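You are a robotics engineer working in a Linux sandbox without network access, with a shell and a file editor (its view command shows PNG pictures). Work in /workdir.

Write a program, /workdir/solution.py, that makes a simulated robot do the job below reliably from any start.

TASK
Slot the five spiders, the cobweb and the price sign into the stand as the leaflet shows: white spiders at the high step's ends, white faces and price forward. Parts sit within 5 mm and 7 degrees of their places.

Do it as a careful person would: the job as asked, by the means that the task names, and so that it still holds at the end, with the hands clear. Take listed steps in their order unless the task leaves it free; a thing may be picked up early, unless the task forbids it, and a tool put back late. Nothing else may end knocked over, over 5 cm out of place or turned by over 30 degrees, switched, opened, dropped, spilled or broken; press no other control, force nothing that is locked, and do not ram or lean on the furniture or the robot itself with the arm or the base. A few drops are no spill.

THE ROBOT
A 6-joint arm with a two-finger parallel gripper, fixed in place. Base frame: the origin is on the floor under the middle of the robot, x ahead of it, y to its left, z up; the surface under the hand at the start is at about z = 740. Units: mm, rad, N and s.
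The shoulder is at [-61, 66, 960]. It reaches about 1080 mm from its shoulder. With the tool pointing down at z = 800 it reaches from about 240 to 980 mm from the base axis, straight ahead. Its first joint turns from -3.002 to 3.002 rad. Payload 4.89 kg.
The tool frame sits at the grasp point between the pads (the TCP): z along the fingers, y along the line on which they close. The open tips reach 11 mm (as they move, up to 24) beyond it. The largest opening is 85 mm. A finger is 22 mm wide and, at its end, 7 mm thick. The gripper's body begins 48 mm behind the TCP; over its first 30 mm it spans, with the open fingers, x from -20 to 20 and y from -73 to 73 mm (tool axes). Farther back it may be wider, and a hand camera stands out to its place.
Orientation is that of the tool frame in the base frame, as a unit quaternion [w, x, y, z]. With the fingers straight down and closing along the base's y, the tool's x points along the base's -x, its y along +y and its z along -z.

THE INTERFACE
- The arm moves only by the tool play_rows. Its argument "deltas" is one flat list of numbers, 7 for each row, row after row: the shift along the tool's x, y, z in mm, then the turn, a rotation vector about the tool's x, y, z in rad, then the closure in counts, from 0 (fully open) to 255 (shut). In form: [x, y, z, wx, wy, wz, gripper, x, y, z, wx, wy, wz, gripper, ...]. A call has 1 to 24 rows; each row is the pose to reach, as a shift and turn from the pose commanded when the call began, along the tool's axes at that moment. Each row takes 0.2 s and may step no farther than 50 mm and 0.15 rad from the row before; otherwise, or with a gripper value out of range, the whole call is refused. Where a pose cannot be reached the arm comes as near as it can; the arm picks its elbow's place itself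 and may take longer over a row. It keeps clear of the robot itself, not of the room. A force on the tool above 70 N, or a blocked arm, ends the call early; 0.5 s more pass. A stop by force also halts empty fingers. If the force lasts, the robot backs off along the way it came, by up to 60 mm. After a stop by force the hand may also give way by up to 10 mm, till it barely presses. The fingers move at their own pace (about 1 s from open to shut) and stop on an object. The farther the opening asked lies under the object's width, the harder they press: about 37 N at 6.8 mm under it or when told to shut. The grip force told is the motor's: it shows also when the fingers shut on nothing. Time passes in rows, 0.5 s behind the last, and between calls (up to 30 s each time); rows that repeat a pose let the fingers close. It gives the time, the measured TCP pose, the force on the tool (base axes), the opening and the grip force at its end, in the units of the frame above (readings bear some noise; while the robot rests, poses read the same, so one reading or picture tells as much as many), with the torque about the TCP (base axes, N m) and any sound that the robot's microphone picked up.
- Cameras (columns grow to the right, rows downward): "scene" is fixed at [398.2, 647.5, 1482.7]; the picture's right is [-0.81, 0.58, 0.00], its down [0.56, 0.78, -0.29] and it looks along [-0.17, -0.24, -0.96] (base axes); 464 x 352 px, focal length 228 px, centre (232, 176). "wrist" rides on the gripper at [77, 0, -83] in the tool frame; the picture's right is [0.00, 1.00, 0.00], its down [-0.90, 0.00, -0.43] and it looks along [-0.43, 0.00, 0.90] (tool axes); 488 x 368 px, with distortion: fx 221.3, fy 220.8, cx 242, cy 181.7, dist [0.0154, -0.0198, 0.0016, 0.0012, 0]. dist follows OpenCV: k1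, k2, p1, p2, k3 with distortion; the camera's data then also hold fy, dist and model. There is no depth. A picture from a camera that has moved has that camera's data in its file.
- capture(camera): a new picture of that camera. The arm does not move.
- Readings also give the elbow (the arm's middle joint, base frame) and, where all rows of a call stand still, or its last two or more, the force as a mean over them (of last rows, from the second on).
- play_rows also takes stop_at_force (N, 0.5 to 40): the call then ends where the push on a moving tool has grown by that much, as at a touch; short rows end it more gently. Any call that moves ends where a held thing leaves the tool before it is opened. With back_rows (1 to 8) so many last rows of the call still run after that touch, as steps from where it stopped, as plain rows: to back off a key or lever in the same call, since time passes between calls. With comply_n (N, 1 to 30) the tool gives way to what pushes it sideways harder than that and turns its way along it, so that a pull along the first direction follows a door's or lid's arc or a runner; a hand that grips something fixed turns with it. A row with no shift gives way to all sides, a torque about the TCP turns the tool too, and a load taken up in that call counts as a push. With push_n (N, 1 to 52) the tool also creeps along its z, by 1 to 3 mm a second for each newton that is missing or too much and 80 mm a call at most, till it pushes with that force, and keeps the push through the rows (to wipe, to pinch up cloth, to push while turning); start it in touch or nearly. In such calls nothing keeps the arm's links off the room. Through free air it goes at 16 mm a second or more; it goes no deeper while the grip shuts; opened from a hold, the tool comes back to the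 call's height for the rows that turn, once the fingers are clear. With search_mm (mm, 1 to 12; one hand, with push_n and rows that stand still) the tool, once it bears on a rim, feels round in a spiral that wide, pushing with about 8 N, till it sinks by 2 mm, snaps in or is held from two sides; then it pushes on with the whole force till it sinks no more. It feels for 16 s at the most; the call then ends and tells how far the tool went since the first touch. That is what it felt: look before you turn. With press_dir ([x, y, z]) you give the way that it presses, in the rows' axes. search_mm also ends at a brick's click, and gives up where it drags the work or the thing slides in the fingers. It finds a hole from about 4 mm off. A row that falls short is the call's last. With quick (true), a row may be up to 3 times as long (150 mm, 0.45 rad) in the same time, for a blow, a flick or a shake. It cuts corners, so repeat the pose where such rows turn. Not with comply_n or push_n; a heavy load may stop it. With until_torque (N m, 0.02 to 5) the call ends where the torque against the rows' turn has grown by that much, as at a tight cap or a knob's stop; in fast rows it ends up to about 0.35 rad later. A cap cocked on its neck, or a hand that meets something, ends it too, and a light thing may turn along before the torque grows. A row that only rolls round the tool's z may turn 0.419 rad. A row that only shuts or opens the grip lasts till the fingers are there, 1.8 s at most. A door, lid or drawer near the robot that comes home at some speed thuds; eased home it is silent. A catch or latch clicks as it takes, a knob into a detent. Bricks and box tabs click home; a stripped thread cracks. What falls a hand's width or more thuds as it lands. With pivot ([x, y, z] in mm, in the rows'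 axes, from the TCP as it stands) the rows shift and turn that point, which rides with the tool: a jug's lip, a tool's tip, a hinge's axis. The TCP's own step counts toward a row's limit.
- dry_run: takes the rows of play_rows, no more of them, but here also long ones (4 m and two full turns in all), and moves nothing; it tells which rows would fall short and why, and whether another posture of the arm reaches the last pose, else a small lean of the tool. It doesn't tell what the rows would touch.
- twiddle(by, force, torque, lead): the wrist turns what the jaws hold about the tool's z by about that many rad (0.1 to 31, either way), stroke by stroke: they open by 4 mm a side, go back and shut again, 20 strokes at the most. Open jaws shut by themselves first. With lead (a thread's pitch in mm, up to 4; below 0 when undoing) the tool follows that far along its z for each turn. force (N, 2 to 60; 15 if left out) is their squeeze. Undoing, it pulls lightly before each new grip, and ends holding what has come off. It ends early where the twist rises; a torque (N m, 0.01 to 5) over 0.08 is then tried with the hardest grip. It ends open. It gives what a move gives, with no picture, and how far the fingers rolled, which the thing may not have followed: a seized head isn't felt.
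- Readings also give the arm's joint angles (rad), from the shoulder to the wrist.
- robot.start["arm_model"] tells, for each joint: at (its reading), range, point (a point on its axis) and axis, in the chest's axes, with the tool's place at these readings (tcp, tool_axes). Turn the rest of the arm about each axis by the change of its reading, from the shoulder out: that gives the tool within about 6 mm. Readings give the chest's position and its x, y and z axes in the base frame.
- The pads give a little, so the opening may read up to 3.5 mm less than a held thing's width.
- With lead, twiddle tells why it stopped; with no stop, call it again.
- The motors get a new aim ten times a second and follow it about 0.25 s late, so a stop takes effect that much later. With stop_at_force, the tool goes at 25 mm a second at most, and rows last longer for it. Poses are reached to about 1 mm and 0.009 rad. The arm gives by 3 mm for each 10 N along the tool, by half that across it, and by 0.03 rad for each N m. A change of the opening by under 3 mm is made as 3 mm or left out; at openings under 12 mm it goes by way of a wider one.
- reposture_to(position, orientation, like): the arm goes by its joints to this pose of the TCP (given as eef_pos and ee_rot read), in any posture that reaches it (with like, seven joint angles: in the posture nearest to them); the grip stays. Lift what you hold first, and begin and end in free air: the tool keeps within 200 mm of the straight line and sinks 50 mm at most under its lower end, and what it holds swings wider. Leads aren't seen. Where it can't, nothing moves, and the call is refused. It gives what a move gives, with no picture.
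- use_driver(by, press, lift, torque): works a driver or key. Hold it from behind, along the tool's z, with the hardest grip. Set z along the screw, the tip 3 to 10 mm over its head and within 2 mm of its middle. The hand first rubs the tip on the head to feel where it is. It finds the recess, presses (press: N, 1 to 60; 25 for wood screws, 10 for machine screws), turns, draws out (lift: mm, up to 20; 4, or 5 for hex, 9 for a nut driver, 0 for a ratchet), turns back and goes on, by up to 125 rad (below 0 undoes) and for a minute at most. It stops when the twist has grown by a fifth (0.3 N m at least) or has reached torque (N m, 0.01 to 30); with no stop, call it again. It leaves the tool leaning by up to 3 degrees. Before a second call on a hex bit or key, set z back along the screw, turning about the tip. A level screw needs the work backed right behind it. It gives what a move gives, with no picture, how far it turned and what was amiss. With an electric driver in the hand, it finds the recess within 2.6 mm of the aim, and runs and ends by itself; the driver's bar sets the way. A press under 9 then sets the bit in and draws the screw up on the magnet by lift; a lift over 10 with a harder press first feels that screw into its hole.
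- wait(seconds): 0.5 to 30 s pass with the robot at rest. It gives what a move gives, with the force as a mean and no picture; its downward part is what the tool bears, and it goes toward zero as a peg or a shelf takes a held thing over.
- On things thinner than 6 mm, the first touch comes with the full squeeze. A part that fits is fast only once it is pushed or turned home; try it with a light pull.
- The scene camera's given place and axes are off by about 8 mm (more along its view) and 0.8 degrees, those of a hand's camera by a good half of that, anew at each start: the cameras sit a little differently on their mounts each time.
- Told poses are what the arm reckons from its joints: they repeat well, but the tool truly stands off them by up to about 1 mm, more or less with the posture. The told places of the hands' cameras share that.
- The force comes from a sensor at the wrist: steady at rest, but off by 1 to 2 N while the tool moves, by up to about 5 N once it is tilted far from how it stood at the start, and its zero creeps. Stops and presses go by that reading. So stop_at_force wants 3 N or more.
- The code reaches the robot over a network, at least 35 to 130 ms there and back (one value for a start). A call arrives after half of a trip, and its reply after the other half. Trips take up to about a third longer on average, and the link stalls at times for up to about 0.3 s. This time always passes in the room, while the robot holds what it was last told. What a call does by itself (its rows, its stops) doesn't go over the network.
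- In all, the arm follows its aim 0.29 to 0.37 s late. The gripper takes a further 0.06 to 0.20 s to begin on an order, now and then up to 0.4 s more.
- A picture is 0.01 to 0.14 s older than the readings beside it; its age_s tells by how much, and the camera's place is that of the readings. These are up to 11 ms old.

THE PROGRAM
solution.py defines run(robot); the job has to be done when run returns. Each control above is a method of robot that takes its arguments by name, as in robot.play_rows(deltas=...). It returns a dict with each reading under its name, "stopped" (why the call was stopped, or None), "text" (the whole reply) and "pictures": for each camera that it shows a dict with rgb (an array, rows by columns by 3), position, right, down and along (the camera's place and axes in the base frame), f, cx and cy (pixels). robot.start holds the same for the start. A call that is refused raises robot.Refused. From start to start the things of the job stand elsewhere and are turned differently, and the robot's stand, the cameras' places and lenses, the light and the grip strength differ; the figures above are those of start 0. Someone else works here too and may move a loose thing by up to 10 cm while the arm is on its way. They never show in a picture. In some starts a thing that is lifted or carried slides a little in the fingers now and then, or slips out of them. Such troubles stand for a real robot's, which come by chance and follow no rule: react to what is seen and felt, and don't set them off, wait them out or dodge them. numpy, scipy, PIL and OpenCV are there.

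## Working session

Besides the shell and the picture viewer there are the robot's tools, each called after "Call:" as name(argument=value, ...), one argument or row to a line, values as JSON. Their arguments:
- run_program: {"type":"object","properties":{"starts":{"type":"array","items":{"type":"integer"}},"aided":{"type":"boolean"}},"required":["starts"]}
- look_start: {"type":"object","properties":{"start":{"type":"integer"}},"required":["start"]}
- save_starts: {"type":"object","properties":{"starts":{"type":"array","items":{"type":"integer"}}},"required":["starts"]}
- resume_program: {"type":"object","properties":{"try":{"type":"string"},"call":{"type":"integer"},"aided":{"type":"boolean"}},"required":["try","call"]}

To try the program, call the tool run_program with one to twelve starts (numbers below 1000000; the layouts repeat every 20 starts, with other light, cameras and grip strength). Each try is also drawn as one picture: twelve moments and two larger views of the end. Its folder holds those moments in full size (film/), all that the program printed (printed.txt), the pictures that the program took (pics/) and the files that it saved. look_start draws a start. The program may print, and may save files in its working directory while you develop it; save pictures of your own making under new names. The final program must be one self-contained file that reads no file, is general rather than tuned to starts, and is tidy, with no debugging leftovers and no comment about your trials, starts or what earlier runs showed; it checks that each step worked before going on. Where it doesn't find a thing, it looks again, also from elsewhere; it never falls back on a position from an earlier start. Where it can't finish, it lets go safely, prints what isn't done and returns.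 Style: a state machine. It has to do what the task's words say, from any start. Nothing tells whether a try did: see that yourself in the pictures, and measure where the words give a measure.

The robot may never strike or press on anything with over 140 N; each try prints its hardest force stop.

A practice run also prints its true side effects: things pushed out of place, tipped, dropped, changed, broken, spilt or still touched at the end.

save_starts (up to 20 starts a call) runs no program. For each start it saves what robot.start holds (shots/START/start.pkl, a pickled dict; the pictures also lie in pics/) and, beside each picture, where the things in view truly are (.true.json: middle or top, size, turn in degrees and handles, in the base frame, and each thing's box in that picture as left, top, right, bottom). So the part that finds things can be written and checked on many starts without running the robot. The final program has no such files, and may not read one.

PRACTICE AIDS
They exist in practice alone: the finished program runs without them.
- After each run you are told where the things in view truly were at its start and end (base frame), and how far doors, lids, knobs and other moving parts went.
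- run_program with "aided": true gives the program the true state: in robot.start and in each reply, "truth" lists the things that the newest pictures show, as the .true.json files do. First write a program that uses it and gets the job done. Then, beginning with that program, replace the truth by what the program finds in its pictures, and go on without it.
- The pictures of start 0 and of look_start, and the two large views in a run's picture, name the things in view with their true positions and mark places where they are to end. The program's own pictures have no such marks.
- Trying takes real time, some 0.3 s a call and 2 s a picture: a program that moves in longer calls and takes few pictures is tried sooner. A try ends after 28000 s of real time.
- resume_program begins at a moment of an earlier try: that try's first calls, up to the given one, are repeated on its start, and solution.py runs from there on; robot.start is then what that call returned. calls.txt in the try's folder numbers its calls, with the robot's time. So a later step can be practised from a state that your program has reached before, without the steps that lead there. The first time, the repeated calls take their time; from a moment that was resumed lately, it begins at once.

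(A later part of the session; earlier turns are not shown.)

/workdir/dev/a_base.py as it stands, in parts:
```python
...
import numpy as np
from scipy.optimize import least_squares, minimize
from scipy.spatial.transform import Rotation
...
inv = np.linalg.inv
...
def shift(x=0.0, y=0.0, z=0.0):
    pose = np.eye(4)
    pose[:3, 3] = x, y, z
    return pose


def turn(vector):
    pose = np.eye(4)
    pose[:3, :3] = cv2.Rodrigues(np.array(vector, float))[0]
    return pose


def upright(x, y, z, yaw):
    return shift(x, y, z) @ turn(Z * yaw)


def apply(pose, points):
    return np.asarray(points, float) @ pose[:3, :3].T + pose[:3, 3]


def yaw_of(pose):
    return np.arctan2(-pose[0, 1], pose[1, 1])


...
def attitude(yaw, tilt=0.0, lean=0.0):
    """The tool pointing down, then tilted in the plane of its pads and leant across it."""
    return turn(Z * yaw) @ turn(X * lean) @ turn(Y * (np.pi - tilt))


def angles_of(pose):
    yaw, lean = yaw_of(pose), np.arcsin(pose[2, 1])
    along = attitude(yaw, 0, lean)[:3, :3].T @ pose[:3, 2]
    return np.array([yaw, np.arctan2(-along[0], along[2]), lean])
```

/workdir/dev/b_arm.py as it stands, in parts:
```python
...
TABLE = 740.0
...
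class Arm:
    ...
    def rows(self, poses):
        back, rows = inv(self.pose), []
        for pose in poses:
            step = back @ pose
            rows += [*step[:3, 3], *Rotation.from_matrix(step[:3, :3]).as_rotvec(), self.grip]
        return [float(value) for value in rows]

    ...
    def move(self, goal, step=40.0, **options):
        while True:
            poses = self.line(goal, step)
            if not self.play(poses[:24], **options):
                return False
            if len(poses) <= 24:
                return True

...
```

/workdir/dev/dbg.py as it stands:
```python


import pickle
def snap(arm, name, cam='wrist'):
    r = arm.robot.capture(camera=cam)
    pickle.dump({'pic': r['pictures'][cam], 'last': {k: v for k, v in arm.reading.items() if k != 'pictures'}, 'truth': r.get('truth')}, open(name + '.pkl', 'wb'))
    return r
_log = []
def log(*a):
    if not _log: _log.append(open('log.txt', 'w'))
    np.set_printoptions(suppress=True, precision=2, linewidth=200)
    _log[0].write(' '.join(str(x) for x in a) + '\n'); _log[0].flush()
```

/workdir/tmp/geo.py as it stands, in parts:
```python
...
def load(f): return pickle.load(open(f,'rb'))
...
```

View /workdir/tmp/a.png

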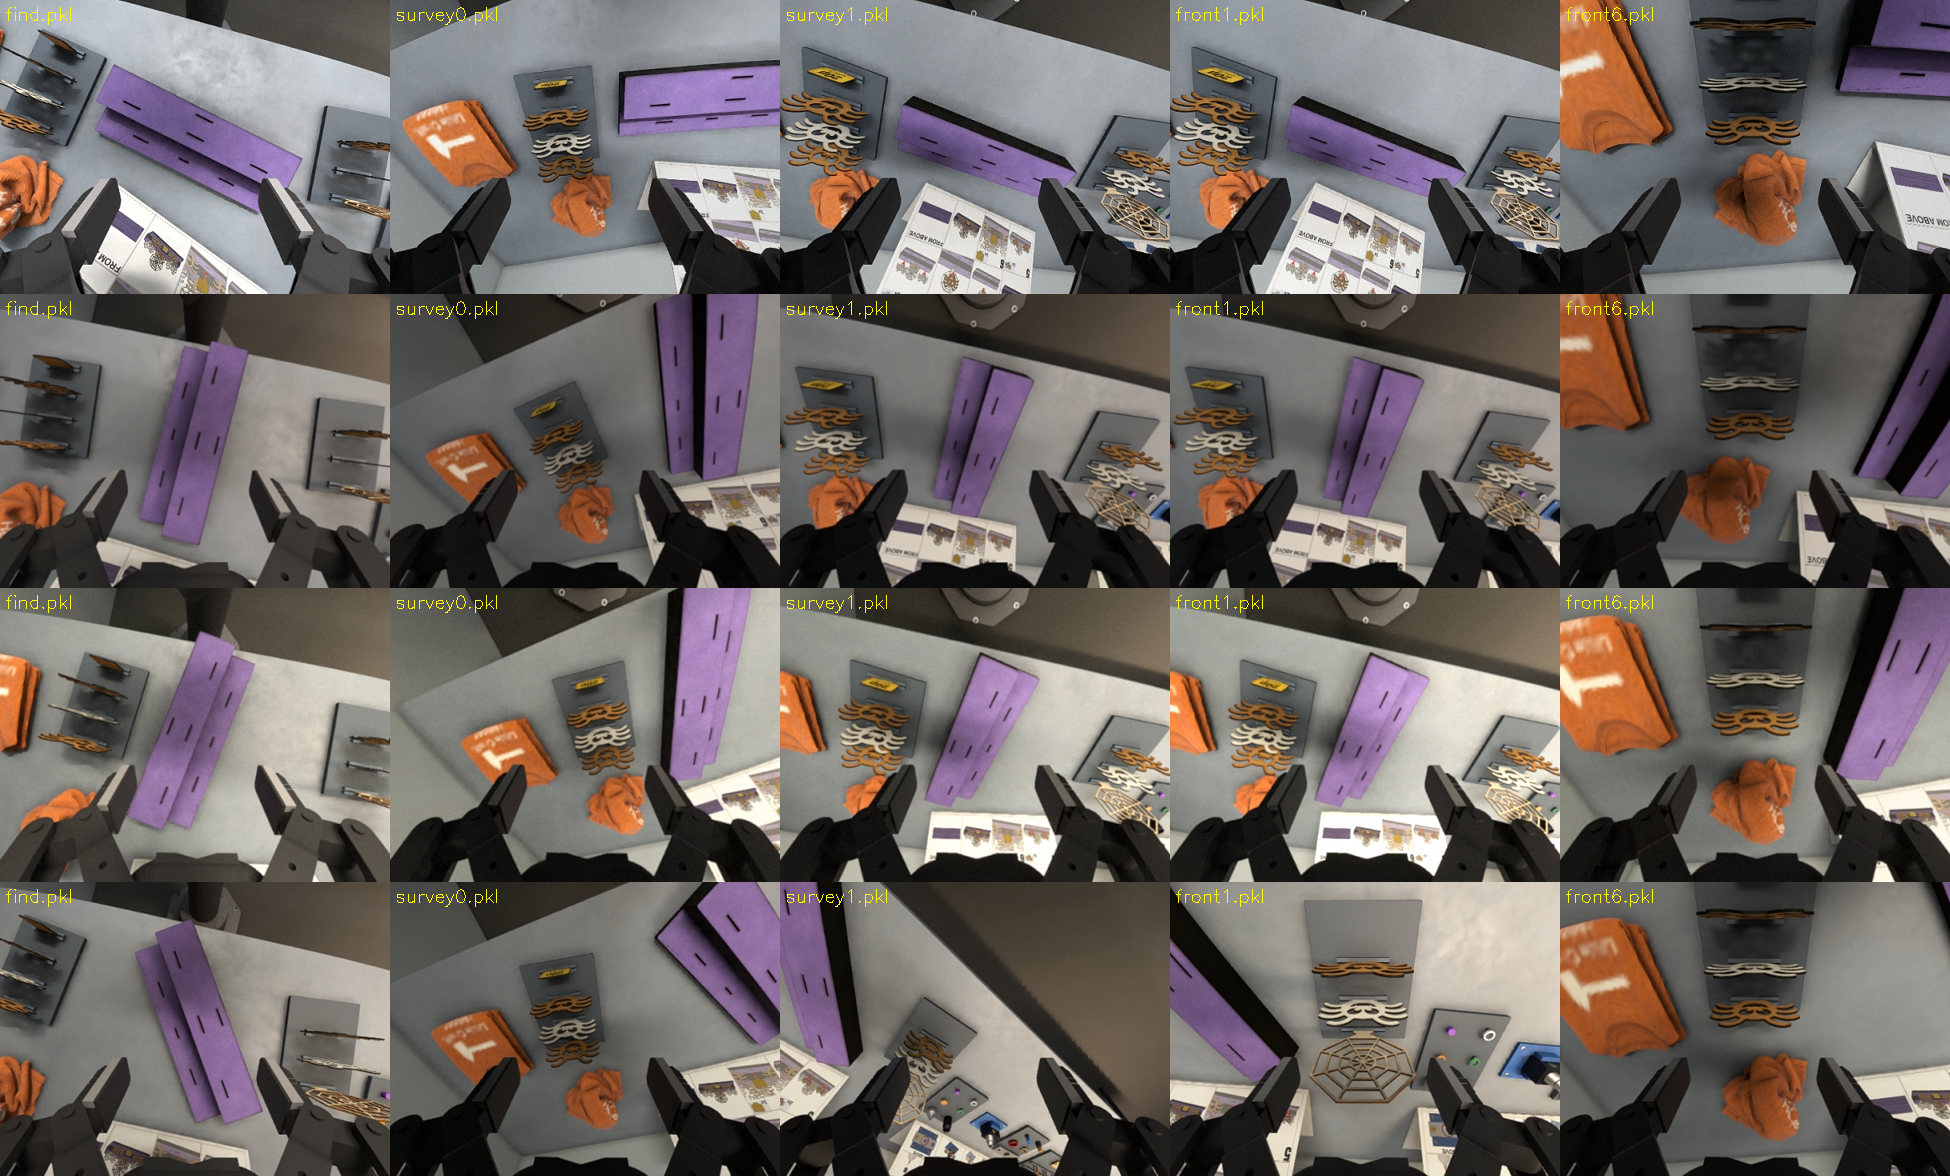

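```bash
cd /workdir; cat runs/009_start0/calls.txt | sed -n 24,32p | cut -c1-420; python - <<'EOF'
import pickle
for s,n in [(0,'survey1'),(3,'survey1'),(2,'cal3'),(1,'cal3'),(3,'cal3')]:
    d=pickle.load(open(f'runs/009_start{s}/{n}.pkl','rb')); print(s,n,d['last']['text'][-420:].replace('\n',' | '))
EOF
grep -c False runs/009_*/log.txt; grep -A8 'cal3 False' runs/009_*/log.txt | head -20
```

```text
24 44.3 s play_rows
25 45.5 s play_rows
26 45.6 s capture
27 46.5 s play_rows
28 47.7 s play_rows
29 47.8 s capture
30 48.8 s play_rows
31 50.0 s play_rows
32 50.1 s capture
0 survey1 62.3] | ee_rot: [0.034, -0.479, 0.877, 0.018] | wrist_force: [1.0, -0.8, 0.0] | mean force: [0.9, -0.73, 0.14] | torque: [0.12, 0.13, 0.02] | finger_gap: 85.1 | gripper_force: 0.1 | joint angles: [0.607, -0.374, 0.0, 2.096, 1.792, 1.541, -0.391] | elbow: [-70.9, -83.2, 1356.0] | joints allow a turn about the tool's z of: [3.316, -2.618] | chest position: [-0.1, -0.2, 959.8] | chest axes: [[1.0, 0.0, 0.0], [0.0, 1.0, 0.0], [0.0, 0.0, 1.0]]
3 survey1 .7] | ee_rot: [0.034, -0.469, 0.882, 0.018] | wrist_force: [-0.1, 0.3, 0.0] | mean force: [-0.12, 0.11, 0.15] | torque: [-0.05, -0.05, 0.02] | finger_gap: 85.3 | gripper_force: 0.0 | joint angles: [0.527, -0.525, 0.0, 2.173, 1.716, 1.538, -0.45] | elbow: [-128.1, -100.9, 1328.0] | joints allow a turn about the tool's z of: [3.491, -2.443] | chest position: [0.1, 0.0, 960.1] | chest axes: [[1.0, 0.0, 0.0], [0.0, 1.0, 0.0], [0.0, 0.0, 1.0]]
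2 cal3 929.2] | ee_rot: [-0.243, -0.643, 0.718, -0.108] | wrist_force: [1.3, 1.2, 0.7] | mean force: [1.32, 1.32, 0.52] | torque: [-0.1, 0.13, -0.07] | finger_gap: 85.3 | gripper_force: 0.0 | joint angles: [0.93, 1.265, 0.0, 0.049, 0.785, 1.682, -0.501] | elbow: [297.2, 329.0, 1087.8] | joints allow a turn about the tool's z of: [3.491, -2.443] | chest position: [0.1, -0.1, 960.0] | chest axes: [[1.0, 0.0, 0.0], [0.0, 1.0, 0.0], [0.0, 0.0, 1.0]]
1 cal3 ] | ee_rot: [-0.298, -0.608, 0.735, -0.05] | wrist_force: [-0.3, -0.2, -2.2] | mean force: [-0.15, -0.35, -1.84] | torque: [-0.05, 0.14, 0.04] | finger_gap: 85.1 | gripper_force: 0.0 | joint angles: [0.579, 0.494, 0.0, 1.457, 1.358, 1.73, -0.754] | elbow: [225.0, 115.9, 1333.9] | joints allow a turn about the tool's z of: [3.665, -2.269] | chest position: [0.0, -0.1, 959.9] | chest axes: [[1.0, 0.0, 0.0], [0.0, 1.0, 0.0], [0.0, 0.0, 1.0]]
3 cal3 933.3] | ee_rot: [0.294, 0.674, -0.673, 0.078] | wrist_force: [0.4, 0.1, -1.2] | mean force: [0.46, 0.07, -1.15] | torque: [-0.05, 0.08, -0.13] | finger_gap: 85.3 | gripper_force: 0.0 | joint angles: [0.782, 0.56, 0.0, 1.356, 1.316, 1.724, -0.745] | elbow: [215.9, 164.1, 1320.0] | joints allow a turn about the tool's z of: [3.665, -2.269] | chest position: [0.1, 0.0, 960.1] | chest axes: [[1.0, 0.0, 0.0], [0.0, 1.0, 0.0], [0.0, 0.0, 1.0]]
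runs/009_start0/log.txt:4
runs/009_start1/log.txt:4
runs/009_start2/log.txt:1
runs/009_start3/log.txt:4
runs/009_start4/log.txt:1
runs/009_start5/log.txt:4
runs/009_start6/log.txt:0
runs/009_start7/log.txt:0
runs/009_start8/log.txt:0
runs/009_start9/log.txt:4
runs/009_start2/log.txt:cal3 False clock: 27.3
runs/009_start2/log.txt-eef_pos: [422.5, 664.7, 929.2]
runs/009_start2/log.txt-ee_rot: [-0.243, -0.643, 0.718, -0.108]
runs/009_start2/log.txt-wrist_force: [1.3, 1.2, 0.7]
runs/009_start2/log.txt-mean force: [1.32, 1.32, 0.52]
runs/009_start2/log.txt-torque: [-0.1, 0.13, -0.07]
runs/009_start2/log.txt-finger_gap: 85.3
runs/009_start2/log.txt-gripper_forc j1 0.93 0.93 j6 -0.501 -0.501
runs/009_start2/log.txt-cal4 True  j1 0.855 0.855 j6 -2.368 -2.369
```

```bash
cd /workdir/dev; cat > e_reach.py <<'EOF'
def run(robot):
    arm = Arm(robot)
    az = 0.9
    def P(r, z, dy, tilt): 
        F = upright(60, 0, 0, az); return shift(*apply(F, [r, 0, z])) @ attitude(az + dy, tilt)
    log(robot.start['arm_model'])
    for z, dy, tilt in [(1060, 0, 0), (1060, 1.57, 0), (1060, -1.57, 0), (860, 0, 0), (860, 1.57, 0), (860, -1.57, 0), (1150, 1.57, 0), (900, 0, -1.05), (900, 0.8, -1.05), (900, -0.8, -1.05), (900, 2.5, -1.05), (900, -2.8, -1.05), (900, 1.57, -1.05), (900, -1.57, -1.05)]:
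        arm.move(P(620, 1150, dy, 0)); arm.move(P(620, 1150, dy, tilt))
        for rs in (range(600, 140, -20), range(640, 1100, 20)):
            r = robot.dry_run(deltas=arm.rows([P(620, z, dy, tilt)] + [P(r, z, dy, tilt) for r in rs]))
            log(z, dy, tilt, rs, {k: v for k, v in r.items() if k in ('stopped',)}, r['text'][:330].replace('\n', ' | '))
        arm.move(P(620, 1150, dy, 0))
    log(list(r.keys()))
    arm.move(P(620, 1150, 0, 0)); arm.move(P(420, 1060, 0, 0))
    log(arm.move(P(300, 1060, 0, 0)), arm.reading['text'], arm.reading['stopped'])
EOF
cat a_base.py b_arm.py dbg.py e_reach.py > ../solution.py
```

```text
(no output)
```

Call:
run_program(
  starts=[0],
)

```text
start 0: the program ran to its end; ended at 136 s after 80 calls; force stops 0; side effects: none; picture: runs/010_start0/film.png
truly, at the start (base frame, mm): stepped display stand middle [332.0, 474.0, 772.0], turned 124.0 degrees; brown display spider middle [18.0, 661.0, 803.0], turned -40.0 degrees; brown display spider middle [517.0, 192.0, 803.0], turned -54.0 degrees; brown display spider middle [614.0, 262.0, 803.0], turned -54.0 degrees; white display spider middle [56.0, 707.0, 803.0], turned -40.0 degrees; white display spider middle [565.0, 227.0, 803.0], turned -54.0 degrees; cobweb cutout middle [93.0, 751.0, 836.0], turned -40.0 degrees; price sign middle [468.0, 157.0, 782.0], turned -54.0 degrees; spider and cobweb board middle [37.0, 684.0, 751.0], turned -40.0 degrees
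truly, at the end (base frame, mm): stepped display stand middle [332.0, 474.0, 772.0], turned 124.0 degrees; brown display spider middle [18.0, 661.0, 803.0], turned -40.0 degrees; brown display spider middle [517.0, 192.0, 803.0], turned -54.0 degrees; brown display spider middle [614.0, 262.0, 803.0], turned -54.0 degrees; white display spider middle [56.0, 707.0, 803.0], turned -40.0 degrees; white display spider middle [565.0, 227.0, 803.0], turned -54.0 degrees; cobweb cutout middle [93.0, 751.0, 836.0], turned -40.0 degrees; price sign middle [468.0, 157.0, 782.0], turned -54.0 degrees; spider and price board middle [541.0, 209.0, 751.0], turned -54.0 degrees
```

```bash
cd /workdir; cat runs/010_start0/log.txt | cut -c1-1500
```

```text
{'at': [1.07338, -0.07854, 0.0, 1.8792, 1.80101, 1.5708, 1.07373], 'range': [[-2.96706, 2.96706], [-1.65806, 1.95477], [0.0, 0.0], [0.03491, 2.86234], [-1.15192, 4.76475], [-2.96706, 2.96706], [-3.05433, 3.05433]], 'point': [[60.0, 0.0, 0.0], [-61.3, 65.8, 0.0], [-61.3, 65.8, 0.0], [38.0, -25.9, 423.7], [220.1, 309.5, 334.4], [108.5, 370.1, 334.4], [156.2, 458.0, 234.4]], 'axis': [[0.0, 0.0, 1.0], [-0.8788, 0.4771, 0.0], [0.0, 0.0, 0.0], [-0.8788, 0.4771, 0.0], [0.8788, -0.4771, 0.0], [-0.4771, -0.8788, -0.0002], [0.0002, 0.0002, -1.0]], 'slides': [False, False, False, False, False, False, False], 'tcp': [156.2, 458.0, 92.3], 'tool_axes': [[-1.0, 0.0003, -0.0002], [0.0003, 1.0, 0.0002], [0.0002, 0.0002, -1.0]]}
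1060 0 0 range(600, 140, -20) {'stopped': None} every row is in reach
1060 0 0 range(640, 1100, 20) {'stopped': None} would fall short: row 13, 14, 15, 16, 17, 18, 19, 20, 21, 22, 23, 24 (row 13: joint 3 at its end (1 is at the shoulder); short by 6.0 mm and 0.0 rad; no clear posture reaches the last pose from here)
1060 1.57 0 range(600, 140, -20) {'stopped': None} every row is in reach
1060 1.57 0 range(640, 1100, 20) {'stopped': None} would fall short: row 13, 14, 15, 16, 17, 18, 19, 20, 21, 22, 23, 24 (row 13: joint 3 at its end (1 is at the shoulder); short by 6.0 mm and 0.0 rad; no clear posture reaches the last pose from here)
1060 -1.57 0 range(600, 140, -20) {'stopped': None} every row is in reach
1060 -1.57 0 range(640, 1100, 20) {'stopped': None} would fall short: row 13, 14, 15, 16, 17, 18, 19, 20, 21, 22, 23, 24 (row 13: joint 3 at its end (1 is at the shoulder); short by 6.0 mm and 0.0 rad; no clear posture reaches the last pose from here)
860 0 0 range(600, 140, -20) {'stopped': None} would fall short: row 22, 23, 24 (row 22: the arm would meet the robot's body; short by 11.0 mm and 0.0 rad; no clear posture reaches the last pose from here; it does with the tool turned by [-0.209, 0.157, 0.0] rad about the base axes)
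860 0 0 range(640, 1100, 20) {'stopped': None} would fall short: row 16, 17, 18, 19, 20, 21, 22, 23, 24 (row 16: joint 3 at its end (1 is at the shoulder); short by 5.0 mm and 0.0 rad; no clear posture reaches the last pose from here)
860 1.57 0 range(600, 140, -20) {'stopped': None} would fall short: row 22, 23, 24 (row 22: the arm would meet the robot's body; short by 11.0 mm and 0.0 rad; no clear posture reaches the last pose from here; it does with the tool turned by [-0.209, 0.157, 0.0] rad about the base axes)
860 1.57 0 range(640, 1100, 20) {'stopped': None} would fall short: row 16, 17, 18, 19, 20, 21, 22, 23, 24 (row 16: joint 3 at its end (1 is at the shoulder); short by 5.0 mm and 0.0 rad; no clear posture reaches the last pose from here)
860 -1.57 0 range(600, 140, -20) {'stopped': None} would fall short: row 22, 23, 24 (row 22: the arm would meet the robot's body; short by 11.0 mm and 0.0 rad; no clear posture reaches the last pose from here; it does with the tool turned by [-0.209, 0.157, 0.0] rad about the base axes)
860 -1.57 0 range(640, 1100, 20) {'stopped': None} would fall short: row 16, 17, 18, 19, 20, 21, 22, 23, 24 (row 16: joint 3 at its end (1 is at the shoulder); short by 5.0 mm and 0.0 rad; no clear posture reaches the last pose from here)
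1150 1.57 0 range(600, 140, -20) {'stopped': None} every row is in reach
1150 1.57 0 range(640, 1100, 20) {'stopped': None} would fall short: row 11, 12, 13, 14, 15, 16, 17, 18, 19, 20, 21, 22, 23, 24 (row 11: joint 3 at its end (1 is at the shoulder); short by 12.0 mm and 0.0 rad; no clear posture reaches the last pose from here)
900 0 -1.05 range(600, 140, -20) {'stopped': None} every row is in reach
900 0 -1.05 range(640, 1100, 20) {'stopped': None} would fall short: row 3, 4, 5, 6, 7, 8, 9, 10, 11, 12, 13, 14, 15, 16, 17, 18, 19, 20, 21, 22, 23, 24 (row 3: joint 3 at its end (1 is at the shoulder); short by 5.0 mm and 0.0 rad; no clear posture reaches the last pose from here)
900 0.8 -1.05 range(600, 140, -20) {'stopped': None} every row is in reach
900 0.8 -1.05 range(640, 1100, 20) {'stopped': None} would fall short: row 7, 8, 9, 10, 11, 12, 13, 14, 15, 16, 17, 18, 19, 20, 21, 22, 23, 24 (row 7: joint 3 at its end (1 is at the shoulder); short by 20.0 mm and 0.0 rad; no clear posture reaches the last pose from here)
900 -0.8 -1.05 range(600, 140, -20) {'stopped': None} every row is in reach
900 -0.8 -1.05 range(640, 1100, 20) {'stopped': None} would fall short: row 6, 7, 8, 9, 10, 11, 12, 13, 14, 15, 16, 17, 18, 19, 20, 21, 22, 23, 24 (row 6: joint 3 at its end (1 is at the shoulder); short by 10.0 mm and 0.0 rad; no clear posture reaches the last pose from here)
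900 2.5 -1.05 range(600, 140, -20) {'stopped': None} would fall short: row 14, 15, 16, 17, 18, 19, 20, 21, 22, 23, 24 (row 14: the arm would meet the robot's body; short by 14.0 mm and 0.0 rad; no clear posture reaches the last pose from here)
900 2.5 -1.05 range(640, 1100, 20) {'stopped': None} would fall short: row 23, 24 (row 23: joint 3 at its end (1 is at the shoulder); short by 17.0 mm and 0.0 rad; no clear posture reaches the last pose from here)
900 -2.8 -1.05 range(600, 140, -20) {'stopped': None} would fall short: row 10, 11, 12, 13, 14, 15, 16, 17, 18, 19, 20, 21, 22, 23, 24 (row 10: the arm would meet the robot's body; short by 14.0 mm and 0.0 rad; no clear posture reaches the last pose from here)
900 -2.8 -1.05 range(640, 1100, 20) {'stopped': None} every row is in reach
900 1.57 -1.05 range(600, 140, -20) {'stopped': None} would fall short: row 24 (row 24: the arm would meet the robot's body; short by 7.0 mm and 0.0 rad; no clear posture reaches the last pose from here; it does with the tool turned by [-0.035, -0.209, 0.157] rad about the base axes)
900 1.57 -1.05 range(640, 1100, 20) {'stopped': None} would fall short: row 16, 17, 18, 19, 20, 21, 22, 23, 24 (row 16: joint 3 at its end (1 is at the shoulder); short by 21.0 mm and 0.0 rad; no clear posture reaches the last pose from here)
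900 -1.57 -1.05 range(600, 140, -20) {'stopped': None} would fall short: row 21, 22, 23, 24 (row 21: the arm would meet the robot's body; short by 14.0 mm and 0.0 rad; no clear posture reaches the last pose from here; it does with the tool turned by [-0.209, 0.157, 0.454] rad about the base axes)
900 -1.57 -1.05 range(640, 1100, 20) {'stopped': None} would fall short: row 15, 16, 17, 18, 19, 20, 21, 22, 23, 24 (row 15: joint 3 at its end (1 is at the shoulder); short by 21.0 mm and 0.0 rad; no clear posture reaches the last pose from here)
['stopped', 'text', 'would fall short', 'pictures']
True clock: 135.7
eef_pos: [246.5, 235.9, 1060.4]
ee_rot: [0.0, -0.434, 0.901, 0.003]
wrist_force: [0.4, -0.5, 0.7]
torque: [0.08, 0.08, 0.01]
finger_gap: 85.1
gripper_force: 0.2
joint angles: [0.435, -0.552, 0.0, 2.171, 1.618, 1.564, -0.463]
elbow: [-145.0, -87.2, 1322.1]
joints allow a turn about the tool's z of: [3.491, -2.443]
chest position: [-0.1, -0.2, 959.8]
chest axes: [[1.0, 0.0, 0.0], [0.0, 1.0, 0.0], [0.0, 0.0, 1.0]] None
```

```bash
cd /workdir/dev; cat >> dbg.py <<'EOF'
_play = Arm.play
def play(self, poses, **o):
    ok = _play(self, poses, **o)
    if not ok and not (o and self.reading['stopped'] and 'touch' in self.reading['stopped']):
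        t = self.reading['text']
        log('  !! play', len(poses), o, 'goal', poses[-1][:3, 3], angles_of(poses[-1]), 'at', self.reading['eef_pos'], self.reading['stopped'], '|', t[t.rfind(']]') + 2:].strip(), '|', t[:t.find('eef_pos')].strip())
    return ok
Arm.play = play
EOF
cat a_base.py b_arm.py dbg.py e_collect.py > ../solution.py
```

```text
(no output)
```

Call:
resume_program(
  try="runs/009_start0",
  call=1,
  aided=true,
)

```text
start 0: the program ran to its end; ended at 67 s after 49 calls; force stops 0; side effects: none; picture: runs/011_start0/film.png
truly, at the start (base frame, mm): stepped display stand middle [332.0, 474.0, 772.0], turned 124.0 degrees; brown display spider middle [18.0, 661.0, 803.0], turned -40.0 degrees; brown display spider middle [517.0, 192.0, 803.0], turned -54.0 degrees; brown display spider middle [614.0, 262.0, 803.0], turned -54.0 degrees; white display spider middle [56.0, 707.0, 803.0], turned -40.0 degrees; white display spider middle [565.0, 227.0, 803.0], turned -54.0 degrees; cobweb cutout middle [93.0, 751.0, 836.0], turned -40.0 degrees; price sign middle [468.0, 157.0, 782.0], turned -54.0 degrees; spider and cobweb board middle [37.0, 684.0, 751.0], turned -40.0 degrees
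truly, at the end (base frame, mm): stepped display stand middle [332.0, 474.0, 772.0], turned 124.0 degrees; brown display spider middle [18.0, 661.0, 803.0], turned -40.0 degrees; brown display spider middle [517.0, 192.0, 803.0], turned -54.0 degrees; brown display spider middle [614.0, 262.0, 803.0], turned -54.0 degrees; white display spider middle [56.0, 707.0, 803.0], turned -40.0 degrees; white display spider middle [565.0, 227.0, 803.0], turned -54.0 degrees; cobweb cutout middle [93.0, 751.0, 836.0], turned -40.0 degrees; price sign middle [468.0, 157.0, 782.0], turned -54.0 degrees; spider and price board middle [541.0, 209.0, 751.0], turned -54.0 degrees; orange t-shirt middle [749.0, 380.0, 772.0], its own corners (two of the hem, then the upper outer ends) [[696.0, 321.0, 741.0], [741.0, 378.0, 741.0], [853.0, 345.0, 741.0], [656.0, 396.0, 741.0]], the middle of its top edge [824.0, 423.0, 745.0], 21% lying open; folded orange t-shirt middle [717.0, 32.0, 771.0], turned -44.0 degrees; folded orange t-shirt middle [722.0, 42.0, 750.0], turned -46.0 degrees
```

```bash
cd /workdir; ls -d runs/011*; cat runs/011_start0/log.txt | cut -c1-700 | head -20
```

```text
runs/011_start0
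find True  j1 0.853 0.854 j6 -0.176 -0.177
cal0 True  j1 0.578 0.578 j6 2.225 2.225
cal1 True  j1 0.836 0.837 j6 0.843 0.843
cal2 True  j1 0.944 0.944 j6 0.265 0.266
cal3 True  j1 0.873 0.873 j6 -0.738 -0.738
cal4 True  j1 0.77 0.77 j6 -2.429 -2.43
survey0 True  j1 0.18 0.179 j6 -0.318 -0.317
  !! play 12 {} goal [  47.23  439.49 1063.19] [1.6  0.08 0.  ] at [265.1, 314.2, 1063.2] None |  | clock: 45.3
survey1 False clock: 46.5
eef_pos: [264.9, 314.0, 1063.9]
ee_rot: [0.033, -0.478, 0.878, 0.02]
wrist_force: [0.7, -0.8, 0.3]
mean force: [0.87, -0.84, 0.17]
torque: [0.11, 0.1, 0.02]
finger_gap: 85.1
gripper_force: j1 0.606 0.604 j6 -0.391 -0.392
  !! play 11 {} goal [  2.7  642.77 964.1 ] [0.87 0.05 0.  ] at [264.9, 314.0, 1063.9] None |  | clock: 47.6
front0 False clock: 48.8
eef_pos: [264.9, 314.0, 1064.0]
ee_rot: [0.033, -0.478, 0.878, 0.02]
```

```bash
cd /workdir/dev; python - <<'EOF'
s=open('dbg.py').read()
s=s.replace("t[t.rfind(']]') + 2:].strip(), '|', t[:t.find('eef_pos')].strip())", "{k: v for k, v in self.reading.items() if k not in KNOWN})")
s+="KNOWN = ('stopped', 'text', 'clock', 'eef_pos', 'ee_rot', 'torque', 'gripper_force', 'elbow', 'chest position', 'chest axes', 'pictures', 'truth', \"joints allow a turn about the tool's z of\")\n"
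open('dbg.py','w').write(s)
EOF
cat > e_t.py <<'EOF'
def run(robot):
    arm = Arm(robot)
    arm.move(shift(47, 439, 1063) @ attitude(1.6, 0.08))
    log(arm.reading['text'])
EOF
cat a_base.py b_arm.py dbg.py e_t.py > ../solution.py
```

```text
(no output)
```

Call:
resume_program(
  try="runs/009_start0",
  call=22,
)

```text
start 0: the program ran to its end; ended at 44 s after 1 calls; force stops 0; side effects: none; picture: runs/012_start0/film.png
truly, at the start (base frame, mm): stepped display stand middle [332.0, 474.0, 772.0], turned 124.0 degrees; brown display spider middle [18.0, 661.0, 803.0], turned -40.0 degrees; brown display spider middle [517.0, 192.0, 803.0], turned -54.0 degrees; brown display spider middle [614.0, 262.0, 803.0], turned -54.0 degrees; white display spider middle [56.0, 707.0, 803.0], turned -40.0 degrees; white display spider middle [565.0, 227.0, 803.0], turned -54.0 degrees; cobweb cutout middle [93.0, 751.0, 836.0], turned -40.0 degrees; price sign middle [468.0, 157.0, 782.0], turned -54.0 degrees; spider and cobweb board middle [37.0, 684.0, 751.0], turned -40.0 degrees
truly, at the end (base frame, mm): stepped display stand middle [332.0, 474.0, 772.0], turned 124.0 degrees; brown display spider middle [18.0, 661.0, 803.0], turned -40.0 degrees; brown display spider middle [517.0, 192.0, 803.0], turned -54.0 degrees; brown display spider middle [614.0, 262.0, 803.0], turned -54.0 degrees; white display spider middle [56.0, 707.0, 803.0], turned -40.0 degrees; white display spider middle [565.0, 227.0, 803.0], turned -54.0 degrees; cobweb cutout middle [93.0, 751.0, 836.0], turned -40.0 degrees; price sign middle [468.0, 157.0, 782.0], turned -54.0 degrees; spider and price board middle [541.0, 209.0, 751.0], turned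 -54.0 degrees
```

```bash
cd /workdir; cat runs/012_start0/log.txt | cut -c1-900 | head -30
```

```text
  !! play 12 {} goal [  47.  439. 1063.] [1.6  0.08 0.  ] at [265.6, 315.1, 1062.5] None | {'wrist_force': [0.8, -0.5, 0.4], 'finger_gap': 85.1, 'joint angles': [0.609, -0.374, 0.0, 2.096, 1.792, 1.543, -0.382], 'out of reach, approached as far as the arm can': "row 6 (row 6: the arm would meet the robot's body; short by 22.0 mm and 0.052 rad)"}
clock: 44.2
eef_pos: [265.6, 315.1, 1062.5]
ee_rot: [0.033, -0.475, 0.879, 0.018]
wrist_force: [0.8, -0.5, 0.4]
torque: [0.07, 0.11, 0.02]
finger_gap: 85.1
gripper_force: 0.0
joint angles: [0.609, -0.374, 0.0, 2.096, 1.792, 1.543, -0.382]
elbow: [-71.0, -82.9, 1356.0]
out of reach, approached as far as the arm can: row 6 (row 6: the arm would meet the robot's body; short by 22.0 mm and 0.052 rad)
joints allow a turn about the tool's z of: [3.316, -2.618]
chest position: [-0.1, -0.2, 959.8]
chest axes: [[1.0, 0.0001, 0.0], [-0.0001, 1.0, 0.0], [0.0, 0.0, 1.0]]
```

```bash
cd /workdir/dev; cat > e_t.py <<'EOF'
def run(robot):
    arm = Arm(robot)
    def P(az, r, z, dy, tilt): 
        F = upright(60, 0, 0, az); return shift(*apply(F, [r, 0, z])) @ attitude(az + dy, tilt)
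    arm.move(P(0.3, 500, 1100, 0, 0))
    for r, z, dy, tilt in [(300, 1063, 0, 0), (377, 1063, 0, 0), (377, 1063, 0, 0.08), (377, 1063, 1.57, 0), (377, 1063, -1.57, 0), (377, 1150, 0, 0), (377, 950, 0, 0), (420, 1063, 0, 0.08), (460, 1063, 0, 0.08), (500, 1063, 0, 0.08), (500, 1063, 0, 0.4), (500, 1063, 0, 0.8), (500, 900, 0, 1.0)]:
        res = robot.dry_run(deltas=arm.rows([P(0.0 + 0.09 * i, r, z, dy, tilt) for i in range(24)]))
        log(r, z, dy, tilt, res['text'][:330].replace('\n', ' | '))
    arm.move(P(0.3, 450, 1063, 0, 0)); arm.move(P(0.9, 377, 1063, 0, 0.08)); snap(arm, 's', 'scene')
EOF
cat a_base.py b_arm.py dbg.py e_t.py > ../solution.py
```

```text
(no output)
```

Call:
resume_program(
  try="runs/009_start0",
  call=22,
)

```text
start 0: the program ran to its end; ended at 48 s after 17 calls; force stops 0; side effects: none; picture: runs/013_start0/film.png
truly, at the start (base frame, mm): stepped display stand middle [332.0, 474.0, 772.0], turned 124.0 degrees; brown display spider middle [18.0, 661.0, 803.0], turned -40.0 degrees; brown display spider middle [517.0, 192.0, 803.0], turned -54.0 degrees; brown display spider middle [614.0, 262.0, 803.0], turned -54.0 degrees; white display spider middle [56.0, 707.0, 803.0], turned -40.0 degrees; white display spider middle [565.0, 227.0, 803.0], turned -54.0 degrees; cobweb cutout middle [93.0, 751.0, 836.0], turned -40.0 degrees; price sign middle [468.0, 157.0, 782.0], turned -54.0 degrees; spider and cobweb board middle [37.0, 684.0, 751.0], turned -40.0 degrees
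truly, at the end (base frame, mm): stepped display stand middle [332.0, 474.0, 772.0], turned 124.0 degrees; brown display spider middle [18.0, 661.0, 803.0], turned -40.0 degrees; brown display spider middle [517.0, 192.0, 803.0], turned -54.0 degrees; brown display spider middle [614.0, 262.0, 803.0], turned -54.0 degrees; white display spider middle [56.0, 707.0, 803.0], turned -40.0 degrees; white display spider middle [565.0, 227.0, 803.0], turned -54.0 degrees; cobweb cutout middle [93.0, 751.0, 836.0], turned -40.0 degrees; price sign middle [468.0, 157.0, 782.0], turned -54.0 degrees; spider and price board middle [541.0, 209.0, 751.0], turned -54.0 degrees
```

```bash
cd /workdir; cat runs/013_start0/log.txt | cut -c1-900 | head -30
```

```text
300 1063 0 0 would fall short: row 12, 13, 14, 15, 16, 17, 18, 19, 20, 21, 22, 23, 24 (row 12: the arm would meet the robot's body; short by 3.0 mm and 0.017 rad; no clear posture reaches the last pose from here; it does with the tool turned by [0.07, 0.244, 0.0] rad about the base axes)
377 1063 0 0 would fall short: row 13, 14, 15, 16, 17, 18, 19, 20, 21, 22, 23, 24 (row 13: the arm would meet the robot's body; short by 4.0 mm and 0.017 rad; no clear posture reaches the last pose from here; it does with the tool turned by [0.07, 0.244, 0.0] rad about the base axes)
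377 1063 0 0.08 would fall short: row 13, 14, 15, 16, 17, 18, 19, 20, 21, 22, 23, 24 (row 13: the arm would meet the robot's body; short by 33.0 mm and 0.087 rad; no clear posture reaches the last pose from here; it does with the tool turned by [0.07, 0.244, 0.017] rad about the base axes)
377 1063 1.57 0 would fall short: row 13, 14, 15, 16, 17, 18, 19, 20, 21, 22, 23, 24 (row 13: the arm would meet the robot's body; short by 4.0 mm and 0.017 rad; no clear posture reaches the last pose from here; it does with the tool turned by [0.227, 0.122, 0.0] rad about the base axes)
377 1063 -1.57 0 would fall short: row 13, 14, 15, 16, 17, 18, 19, 20, 21, 22, 23, 24 (row 13: the arm would meet the robot's body; short by 4.0 mm and 0.017 rad; no clear posture reaches the last pose from here; it does with the tool turned by [0.07, 0.244, 0.0] rad about the base axes)
377 1150 0 0 would fall short: row 13, 14, 15, 16, 17, 18, 19, 20, 21, 22, 23, 24 (row 13: the arm would meet the robot's body; short by 13.0 mm and 0.035 rad; another posture of the arm reaches the last pose)
377 950 0 0 would fall short: row 21, 22, 23, 24 (row 21: the arm would meet the robot's body; short by 27.0 mm and 0.07 rad; no clear posture reaches the last pose from here; it does with the tool turned by [-0.227, -0.122, 0.0] rad about the base axes)
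420 1063 0 0.08 would fall short: row 20, 21, 22, 23, 24 (row 20: the arm would meet the robot's body; short by 37.0 mm and 0.087 rad; another posture of the arm reaches the last pose)
460 1063 0 0.08 would fall short: row 23, 24 (row 23: the arm would meet the robot's body; short by 23.0 mm and 0.052 rad; another posture of the arm reaches the last pose)
500 1063 0 0.08 every row is in reach
500 1063 0 0.4 would fall short: row 22, 23, 24 (row 22: the arm would meet the robot's body; short by 31.0 mm and 0.07 rad; another posture of the arm reaches the last pose)
500 1063 0 0.8 would fall short: row 20, 21, 22, 23, 24 (row 20: the arm would meet the robot's body; short by 7.0 mm and 0.017 rad; no clear posture reaches the last pose from here; it does with the tool turned by [-0.227, -0.122, 0.0] rad about the base axes)
500 900 0 1.0 every row is in reach
```

View /workdir/runs/012_start0/film.png

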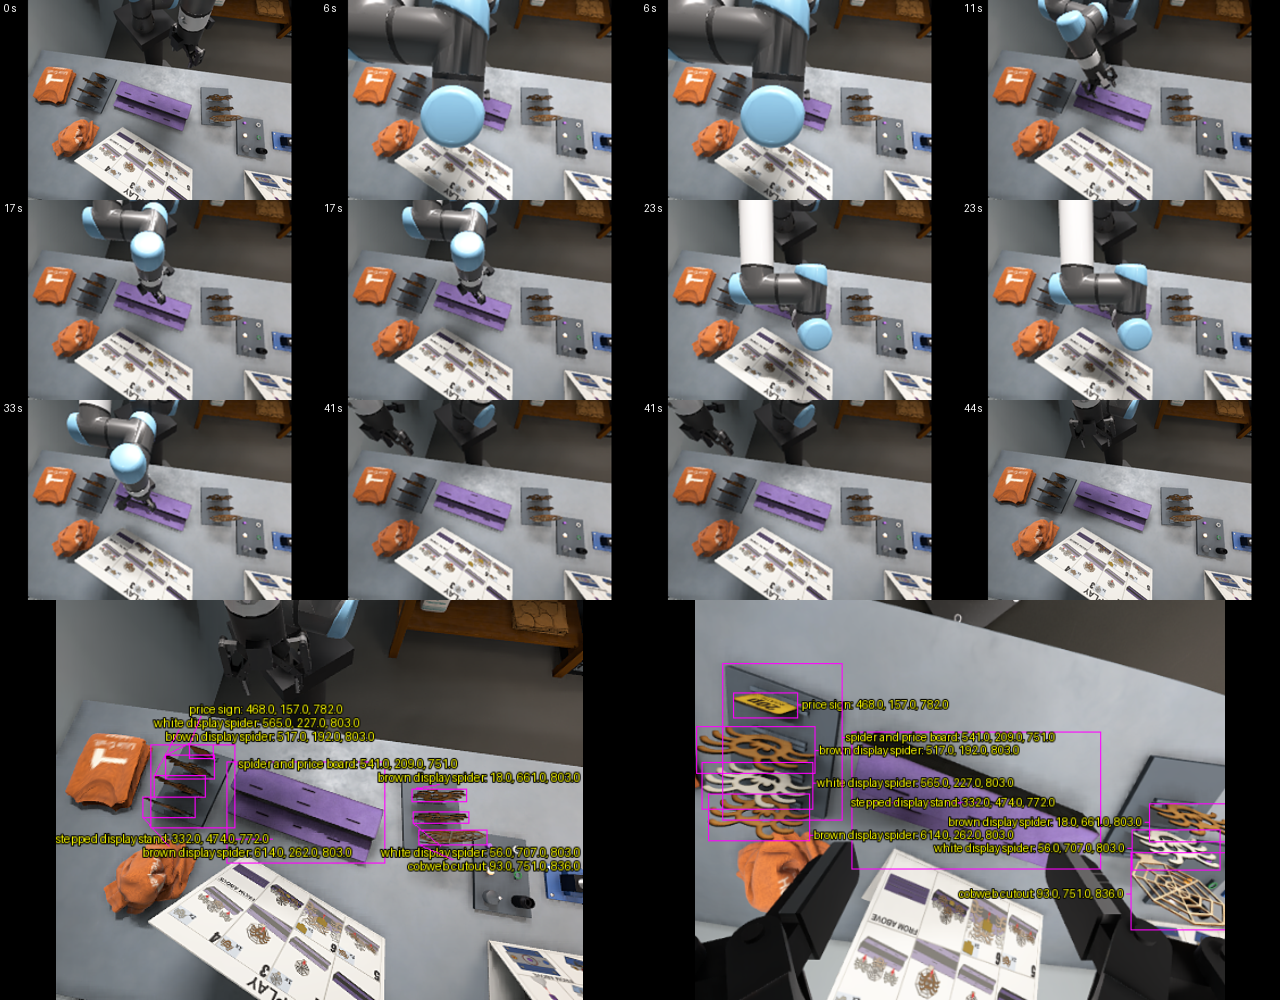

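```bash
cd /workdir/dev
cat > c_shapes.py <<'EOF'
# ---------------------------------------------------------------- the things

STEPS = ((-70.0, -10.0, 19.0), (-10.0, 70.0, 64.0))     # front edge, back edge, height
HALF_LENGTH = 205.0
SLOTS = np.array([[0, 38.7 + 15, 64], [0, 13.7, 64], [-137.8, 13.7, 64], [137.8, 13.7, 64],
                  [-105, -42.2, 19], [105, -42.2, 19], [0, -42.2, 19]])
SLOT_LENGTHS = np.array([37.0] * 6 + [24.5])


EOF
cat > d_view.py <<'EOF'
# ---------------------------------------------------------------- pictures


def ramp(value, low, high):
    return np.clip((value - low) / (high - low), 0, 1).astype(np.float32)


class View:
    """One picture with its camera. mount is how the camera sits off its told place."""

    def __init__(self, picture, mount=np.eye(4)):
        axes = np.column_stack([picture[key] for key in ("right", "down", "along")])
        self.told = shift(*picture["position"]) @ turn(Rotation.from_matrix(axes).as_rotvec())
        self.mount = mount
        self.focal = np.array([picture["f"], picture.get("fy", picture["f"])])
        self.centre = np.array([picture["cx"], picture["cy"]])
        self.dist = np.array(picture.get("dist", np.zeros(5)), float)
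        rgb = picture["rgb"].astype(np.float32) + 8
        chroma = np.log(rgb / rgb[..., 1:2])
        grey = (np.abs(chroma).max(2) < 0.2) & (rgb[..., 1] > 60) & (rgb.max(2) < 255)
        self.rgb = rgb / np.exp(np.median(chroma[grey], 0)) if grey.any() else rgb
        soft = cv2.GaussianBlur(self.rgb, (0, 0), 0.7)
        self.light = soft[..., 1]
        self.red, self.blue = np.log(soft[..., 0] / self.light), np.log(soft[..., 2] / self.light)
        self.purple = ramp(np.minimum(2 * self.red, self.blue), 0.15, 0.35)

    @property
    def pose(self):
        return self.told @ self.mount

    def project(self, points):
        local = apply(inv(self.pose), points)
        flat = np.clip(local[..., :2] / np.maximum(local[..., 2:], 1.0), -2, 2)
        x, y = flat[..., 0], flat[..., 1]
        r = x * x + y * y
        k1, k2, p1, p2, k3 = self.dist
        gain = 1 + r * (k1 + r * (k2 + r * k3))
        bent = np.stack([x * gain + 2 * p1 * x * y + p2 * (r + 2 * x * x),
                         y * gain + 2 * p2 * x * y + p1 * (r + 2 * y * y)], -1)
        return bent * self.focal + self.centre

    def rays(self, pixels):
        flat = ((np.reshape(pixels, (-1, 1, 2)) - self.centre) / self.focal).astype(float)
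        flat = cv2.undistortPoints(flat, np.eye(3), self.dist).reshape(-1, 2)
        return np.column_stack([flat, np.ones(len(flat))]) @ self.pose[:3, :3].T

    def on_level(self, pixels, height):
        eye, rays = self.pose[:3, 3], self.rays(pixels)
        return eye + rays * ((height - eye[2]) / rays[:, 2:])

    def sample(self, layer, points):
        """A layer's values where these points show; 0 outside the picture."""
        u, v = np.moveaxis(self.project(points), -1, 0)
        return map_coordinates(layer, [v, u], order=1)

    def slot_marks(self):
        """Pixels and darkness of each dark mark that lies within purple."""
        blue = self.rgb[..., 2]
        dark = 1 - blue / cv2.morphologyEx(blue, cv2.MORPH_CLOSE, np.ones((13, 13)))
        count, labels, stats, _ = cv2.connectedComponentsWithStats(np.uint8(dark > 0.3))
        marks = []
        for label in range(1, count):
            left, top, width, height, area = stats[label]
            box = np.s_[top - 4:top + height + 4, left - 4:left + width + 4]
            if not 10 <= area <= 900 or labels[box].shape != (height + 8, width + 8):
                continue
            mark = np.uint8(labels[box] == label)
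            near, far = (cv2.dilate(mark, np.ones((size, size))) > 0 for size in (3, 7))
            if self.purple[box][far & ~near].mean() > 0.93:
                v, u = np.nonzero(near)
                marks.append((np.column_stack([u + left - 4, v + top - 4]),
                              np.maximum(dark[box][near] - 0.08, 0)))
        return marks

    def measure_mark(self, mark, height):
        """Middle, direction and length of a mark on a level."""
        pixels, darkness = mark
        points = self.on_level(pixels, height)
        weights = darkness * apply(inv(self.pose), points)[:, 2] ** 3
        middle = np.average(points, 0, weights)
        spread, axes = np.linalg.eigh(np.cov(points[:, :2].T, aweights=weights, ddof=0))
        length = np.sqrt(12 * (spread[1] - spread[0]) + 9)
        return middle, np.arctan2(axes[1, 1], axes[0, 1]), length


# ---------------------------------------------------------------- finding the stand


def step_points(inset, spacing):
    """Points on the steps' tops."""
    return np.array([[x, y, z] for front, back, z in STEPS
                     for x in np.linspace(inset - HALF_LENGTH, HALF_LENGTH - inset, spacing)
                     for y in np.linspace(front + inset, back - inset, 5)])


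def stand_agreement(view, stand):
    """Purple on the steps' tops counts for a pose, anything grey there against it."""
    grey = ramp(view.light, 60, 90) * ramp(np.abs(view.blue), 0.25, 0.15)
    return view.sample(view.purple - 2 * grey, apply(stand, step_points(4, 30))).mean()


def match_slots(view, stand, reach):
    """Slot number and pixel of each slot that shows within reach of where it should."""
    places, matches = apply(stand, SLOTS), []
    for mark in view.marks:
        slot = np.linalg.norm(view.project(places) - mark[0].mean(0), axis=1).argmin()
        middle, direction, length = view.measure_mark(mark, places[slot, 2])
        if (np.linalg.norm(middle - places[slot]) < reach and abs(length - SLOT_LENGTHS[slot]) < 3
                and abs(np.sin(direction - yaw_of(stand))) < 0.15):
            matches.append((slot, view.project(middle)))
    return matches


def guess_stand(view, table):
    """Tries each mark as each slot, and gives the pose that explains the picture best."""
    best, best_score = None, 0.25
    for mark in view.marks:
        for slot, length in zip(SLOTS, SLOT_LENGTHS):
            middle, direction, seen = view.measure_mark(mark, table + slot[2])
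            for yaw in (direction, direction + np.pi) if abs(seen - length) < 4 else ():
                stand = upright(*middle, yaw) @ shift(*-slot)
                score = stand_agreement(view, stand)
                if score > 0.2:
                    score += 0.1 * (len(match_slots(view, stand, 10)) - 1)
                if score > best_score:
                    best, best_score = stand, score
    return best


def calibrate(views, stand):
    """Fits the camera's mount and the stand's pose to the slots seen from many sides."""
    values = np.r_[np.zeros(6), stand[:3, 3], yaw_of(stand)]

    def mount_of(values):
        for view in views:
            view.mount = shift(*values[:3]) @ turn(values[3:6])
        return views[0].mount

    def errors(values):
        mount_of(values)
        places = apply(upright(*values[6:]), SLOTS)
        misses = [view.project(places[slot]) - pixel for view, slot, pixel in seen]
        return np.r_[np.ravel(misses), values[:3] / 30, values[3:6] * 10, (values[8] - TABLE) / 30]

    for reach in (15, 5, 2):
        mount_of(values)
        seen = [(view, *match) for view in views
                for match in match_slots(view, upright(*values[6:]), reach)]
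        fit = least_squares(errors, values, loss="soft_l1", f_scale=0.3, x_scale="jac")
        values = fit.x
    return mount_of(values), upright(*values[6:]), len(seen), np.sqrt(np.mean(fit.fun ** 2)), seen


EOF
sed -i 's/from scipy.optimize import/from scipy.ndimage import map_coordinates\nfrom scipy.optimize import/' a_base.py
python - <<'EOF'
s=open('d_view.py').read()
s=s.replace("0.15, 0.35)\n\n    @property","0.15, 0.35)\n        self.marks = self.slot_marks()\n\n    @property")
open('d_view.py','w').write(s)
EOF
cat > t_cal.py <<'EOF'
import pickle,time,sys
exec(''.join(open(f).read() for f in ['a_base.py','b_arm.py','c_shapes.py','d_view.py']))
np.set_printoptions(suppress=True,precision=2,linewidth=200)
L=lambda s,n: pickle.load(open(f'../runs/009_start{s}/{n}.pkl','rb'))
allres=[]; out={}
for s in range(10):
    t=time.time()
    vs=[View(L(s,n)['pic']) for n in ['find','cal0','cal1','cal2','cal3','cal4']]
    st=guess_stand(vs[0],740); tr=L(s,'things')[-1]
    m,S,n,rms,seen=calibrate(vs,st)
    out[s]=(m,S)
    print(s,[len(v.marks) for v in vs],n,round(rms,3),'mount',m[:3,3],np.degrees(Rotation.from_matrix(m[:3,:3]).as_rotvec()),'stand',S[:2,3]-tr['centre'][:2],S[2,3].round(2),round(np.degrees(yaw_of(S))-tr['yaw'],2),round(time.time()-t,1))
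    for v,k,px in seen: allres.append((k,*(apply(inv(S),v.on_level(px,S[2,3]+SLOTS[k,2])[0])-SLOTS[k])[:2]))
a=np.array(allres)
for k in range(7): print(k,a[a[:,0]==k,1:].mean(0),a[a[:,0]==k,1:].std(0))
pickle.dump(out,open('cal.pkl','wb'))
EOF
python t_cal.py
```

```text
0 [7, 6, 4, 5, 7, 5] 34 0.219 mount [ 2.59  1.18 10.84] [-0.53  0.16 -0.06] stand [-0.33 -0.19] 740.53 -0.2 0.9
1 [7, 6, 7, 7, 6, 7] 40 0.302 mount [1.81 0.31 0.82] [0.2  0.31 0.37] stand [-0.01 -0.55] 740.23 -0.26 0.9
2 [7, 6, 7, 7, 6, 6] 39 0.207 mount [ 0.36 -2.07 -8.95] [ 0.28  0.06 -0.1 ] stand [ 0.76 -0.65] 740.64 -0.18 0.9
3 [8, 9, 7, 7, 5, 7] 38 0.265 mount [ 2.32  1.27 -4.62] [ 0.16  0.56 -1.12] stand [-0.18 -0.87] 740.11 0.65 1.0
4 [7, 6, 7, 7, 6, 6] 39 0.252 mount [ 2.29 -1.28  2.43] [-0.43  0.17  0.1 ] stand [-1.17  0.3 ] 740.27 0.5 1.0
5 [7, 5, 7, 7, 6, 6] 38 0.217 mount [-0.96 -0.37 -7.92] [ 0.06 -0.16 -0.02] stand [0.26 0.23] 740.61 0.34 1.0
6 [7, 6, 7, 6, 6, 7] 39 0.238 mount [ 0.82  0.46 10.6 ] [-0.27  0.62 -0.77] stand [ 0.25 -0.14] 740.29 -0.04 1.0
7 [7, 12, 7, 6, 6, 7] 40 0.314 mount [-0.38 -1.74  5.89] [-0.38  0.09  0.04] stand [ 0.29 -0.86] 740.7 0.26 0.6
8 [8, 7, 7, 7, 7, 7] 41 0.275 mount [2.17 2.21 0.49] [ 0.05 -0.58  0.  ] stand [-1.3  -0.23] 740.61 0.13 0.5
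9 [9, 8, 6, 6, 7, 6] 37 0.209 mount [-0.56  3.38 -1.69] [ 0.03  0.38 -0.28] stand [0.4  0.75] 740.37 0.07 0.7
0 [-0.35 -0.1 ] [0.24 0.13]
1 [-0.02 -0.05] [0.2  0.12]
2 [0.66 0.12] [0.29 0.13]
3 [0.33 0.1 ] [0.21 0.12]
4 [-0.38 -0.02] [0.22 0.14]
5 [-0.03  0.09] [0.35 0.21]
6 [-0.1  -0.08] [0.19 0.13]
```

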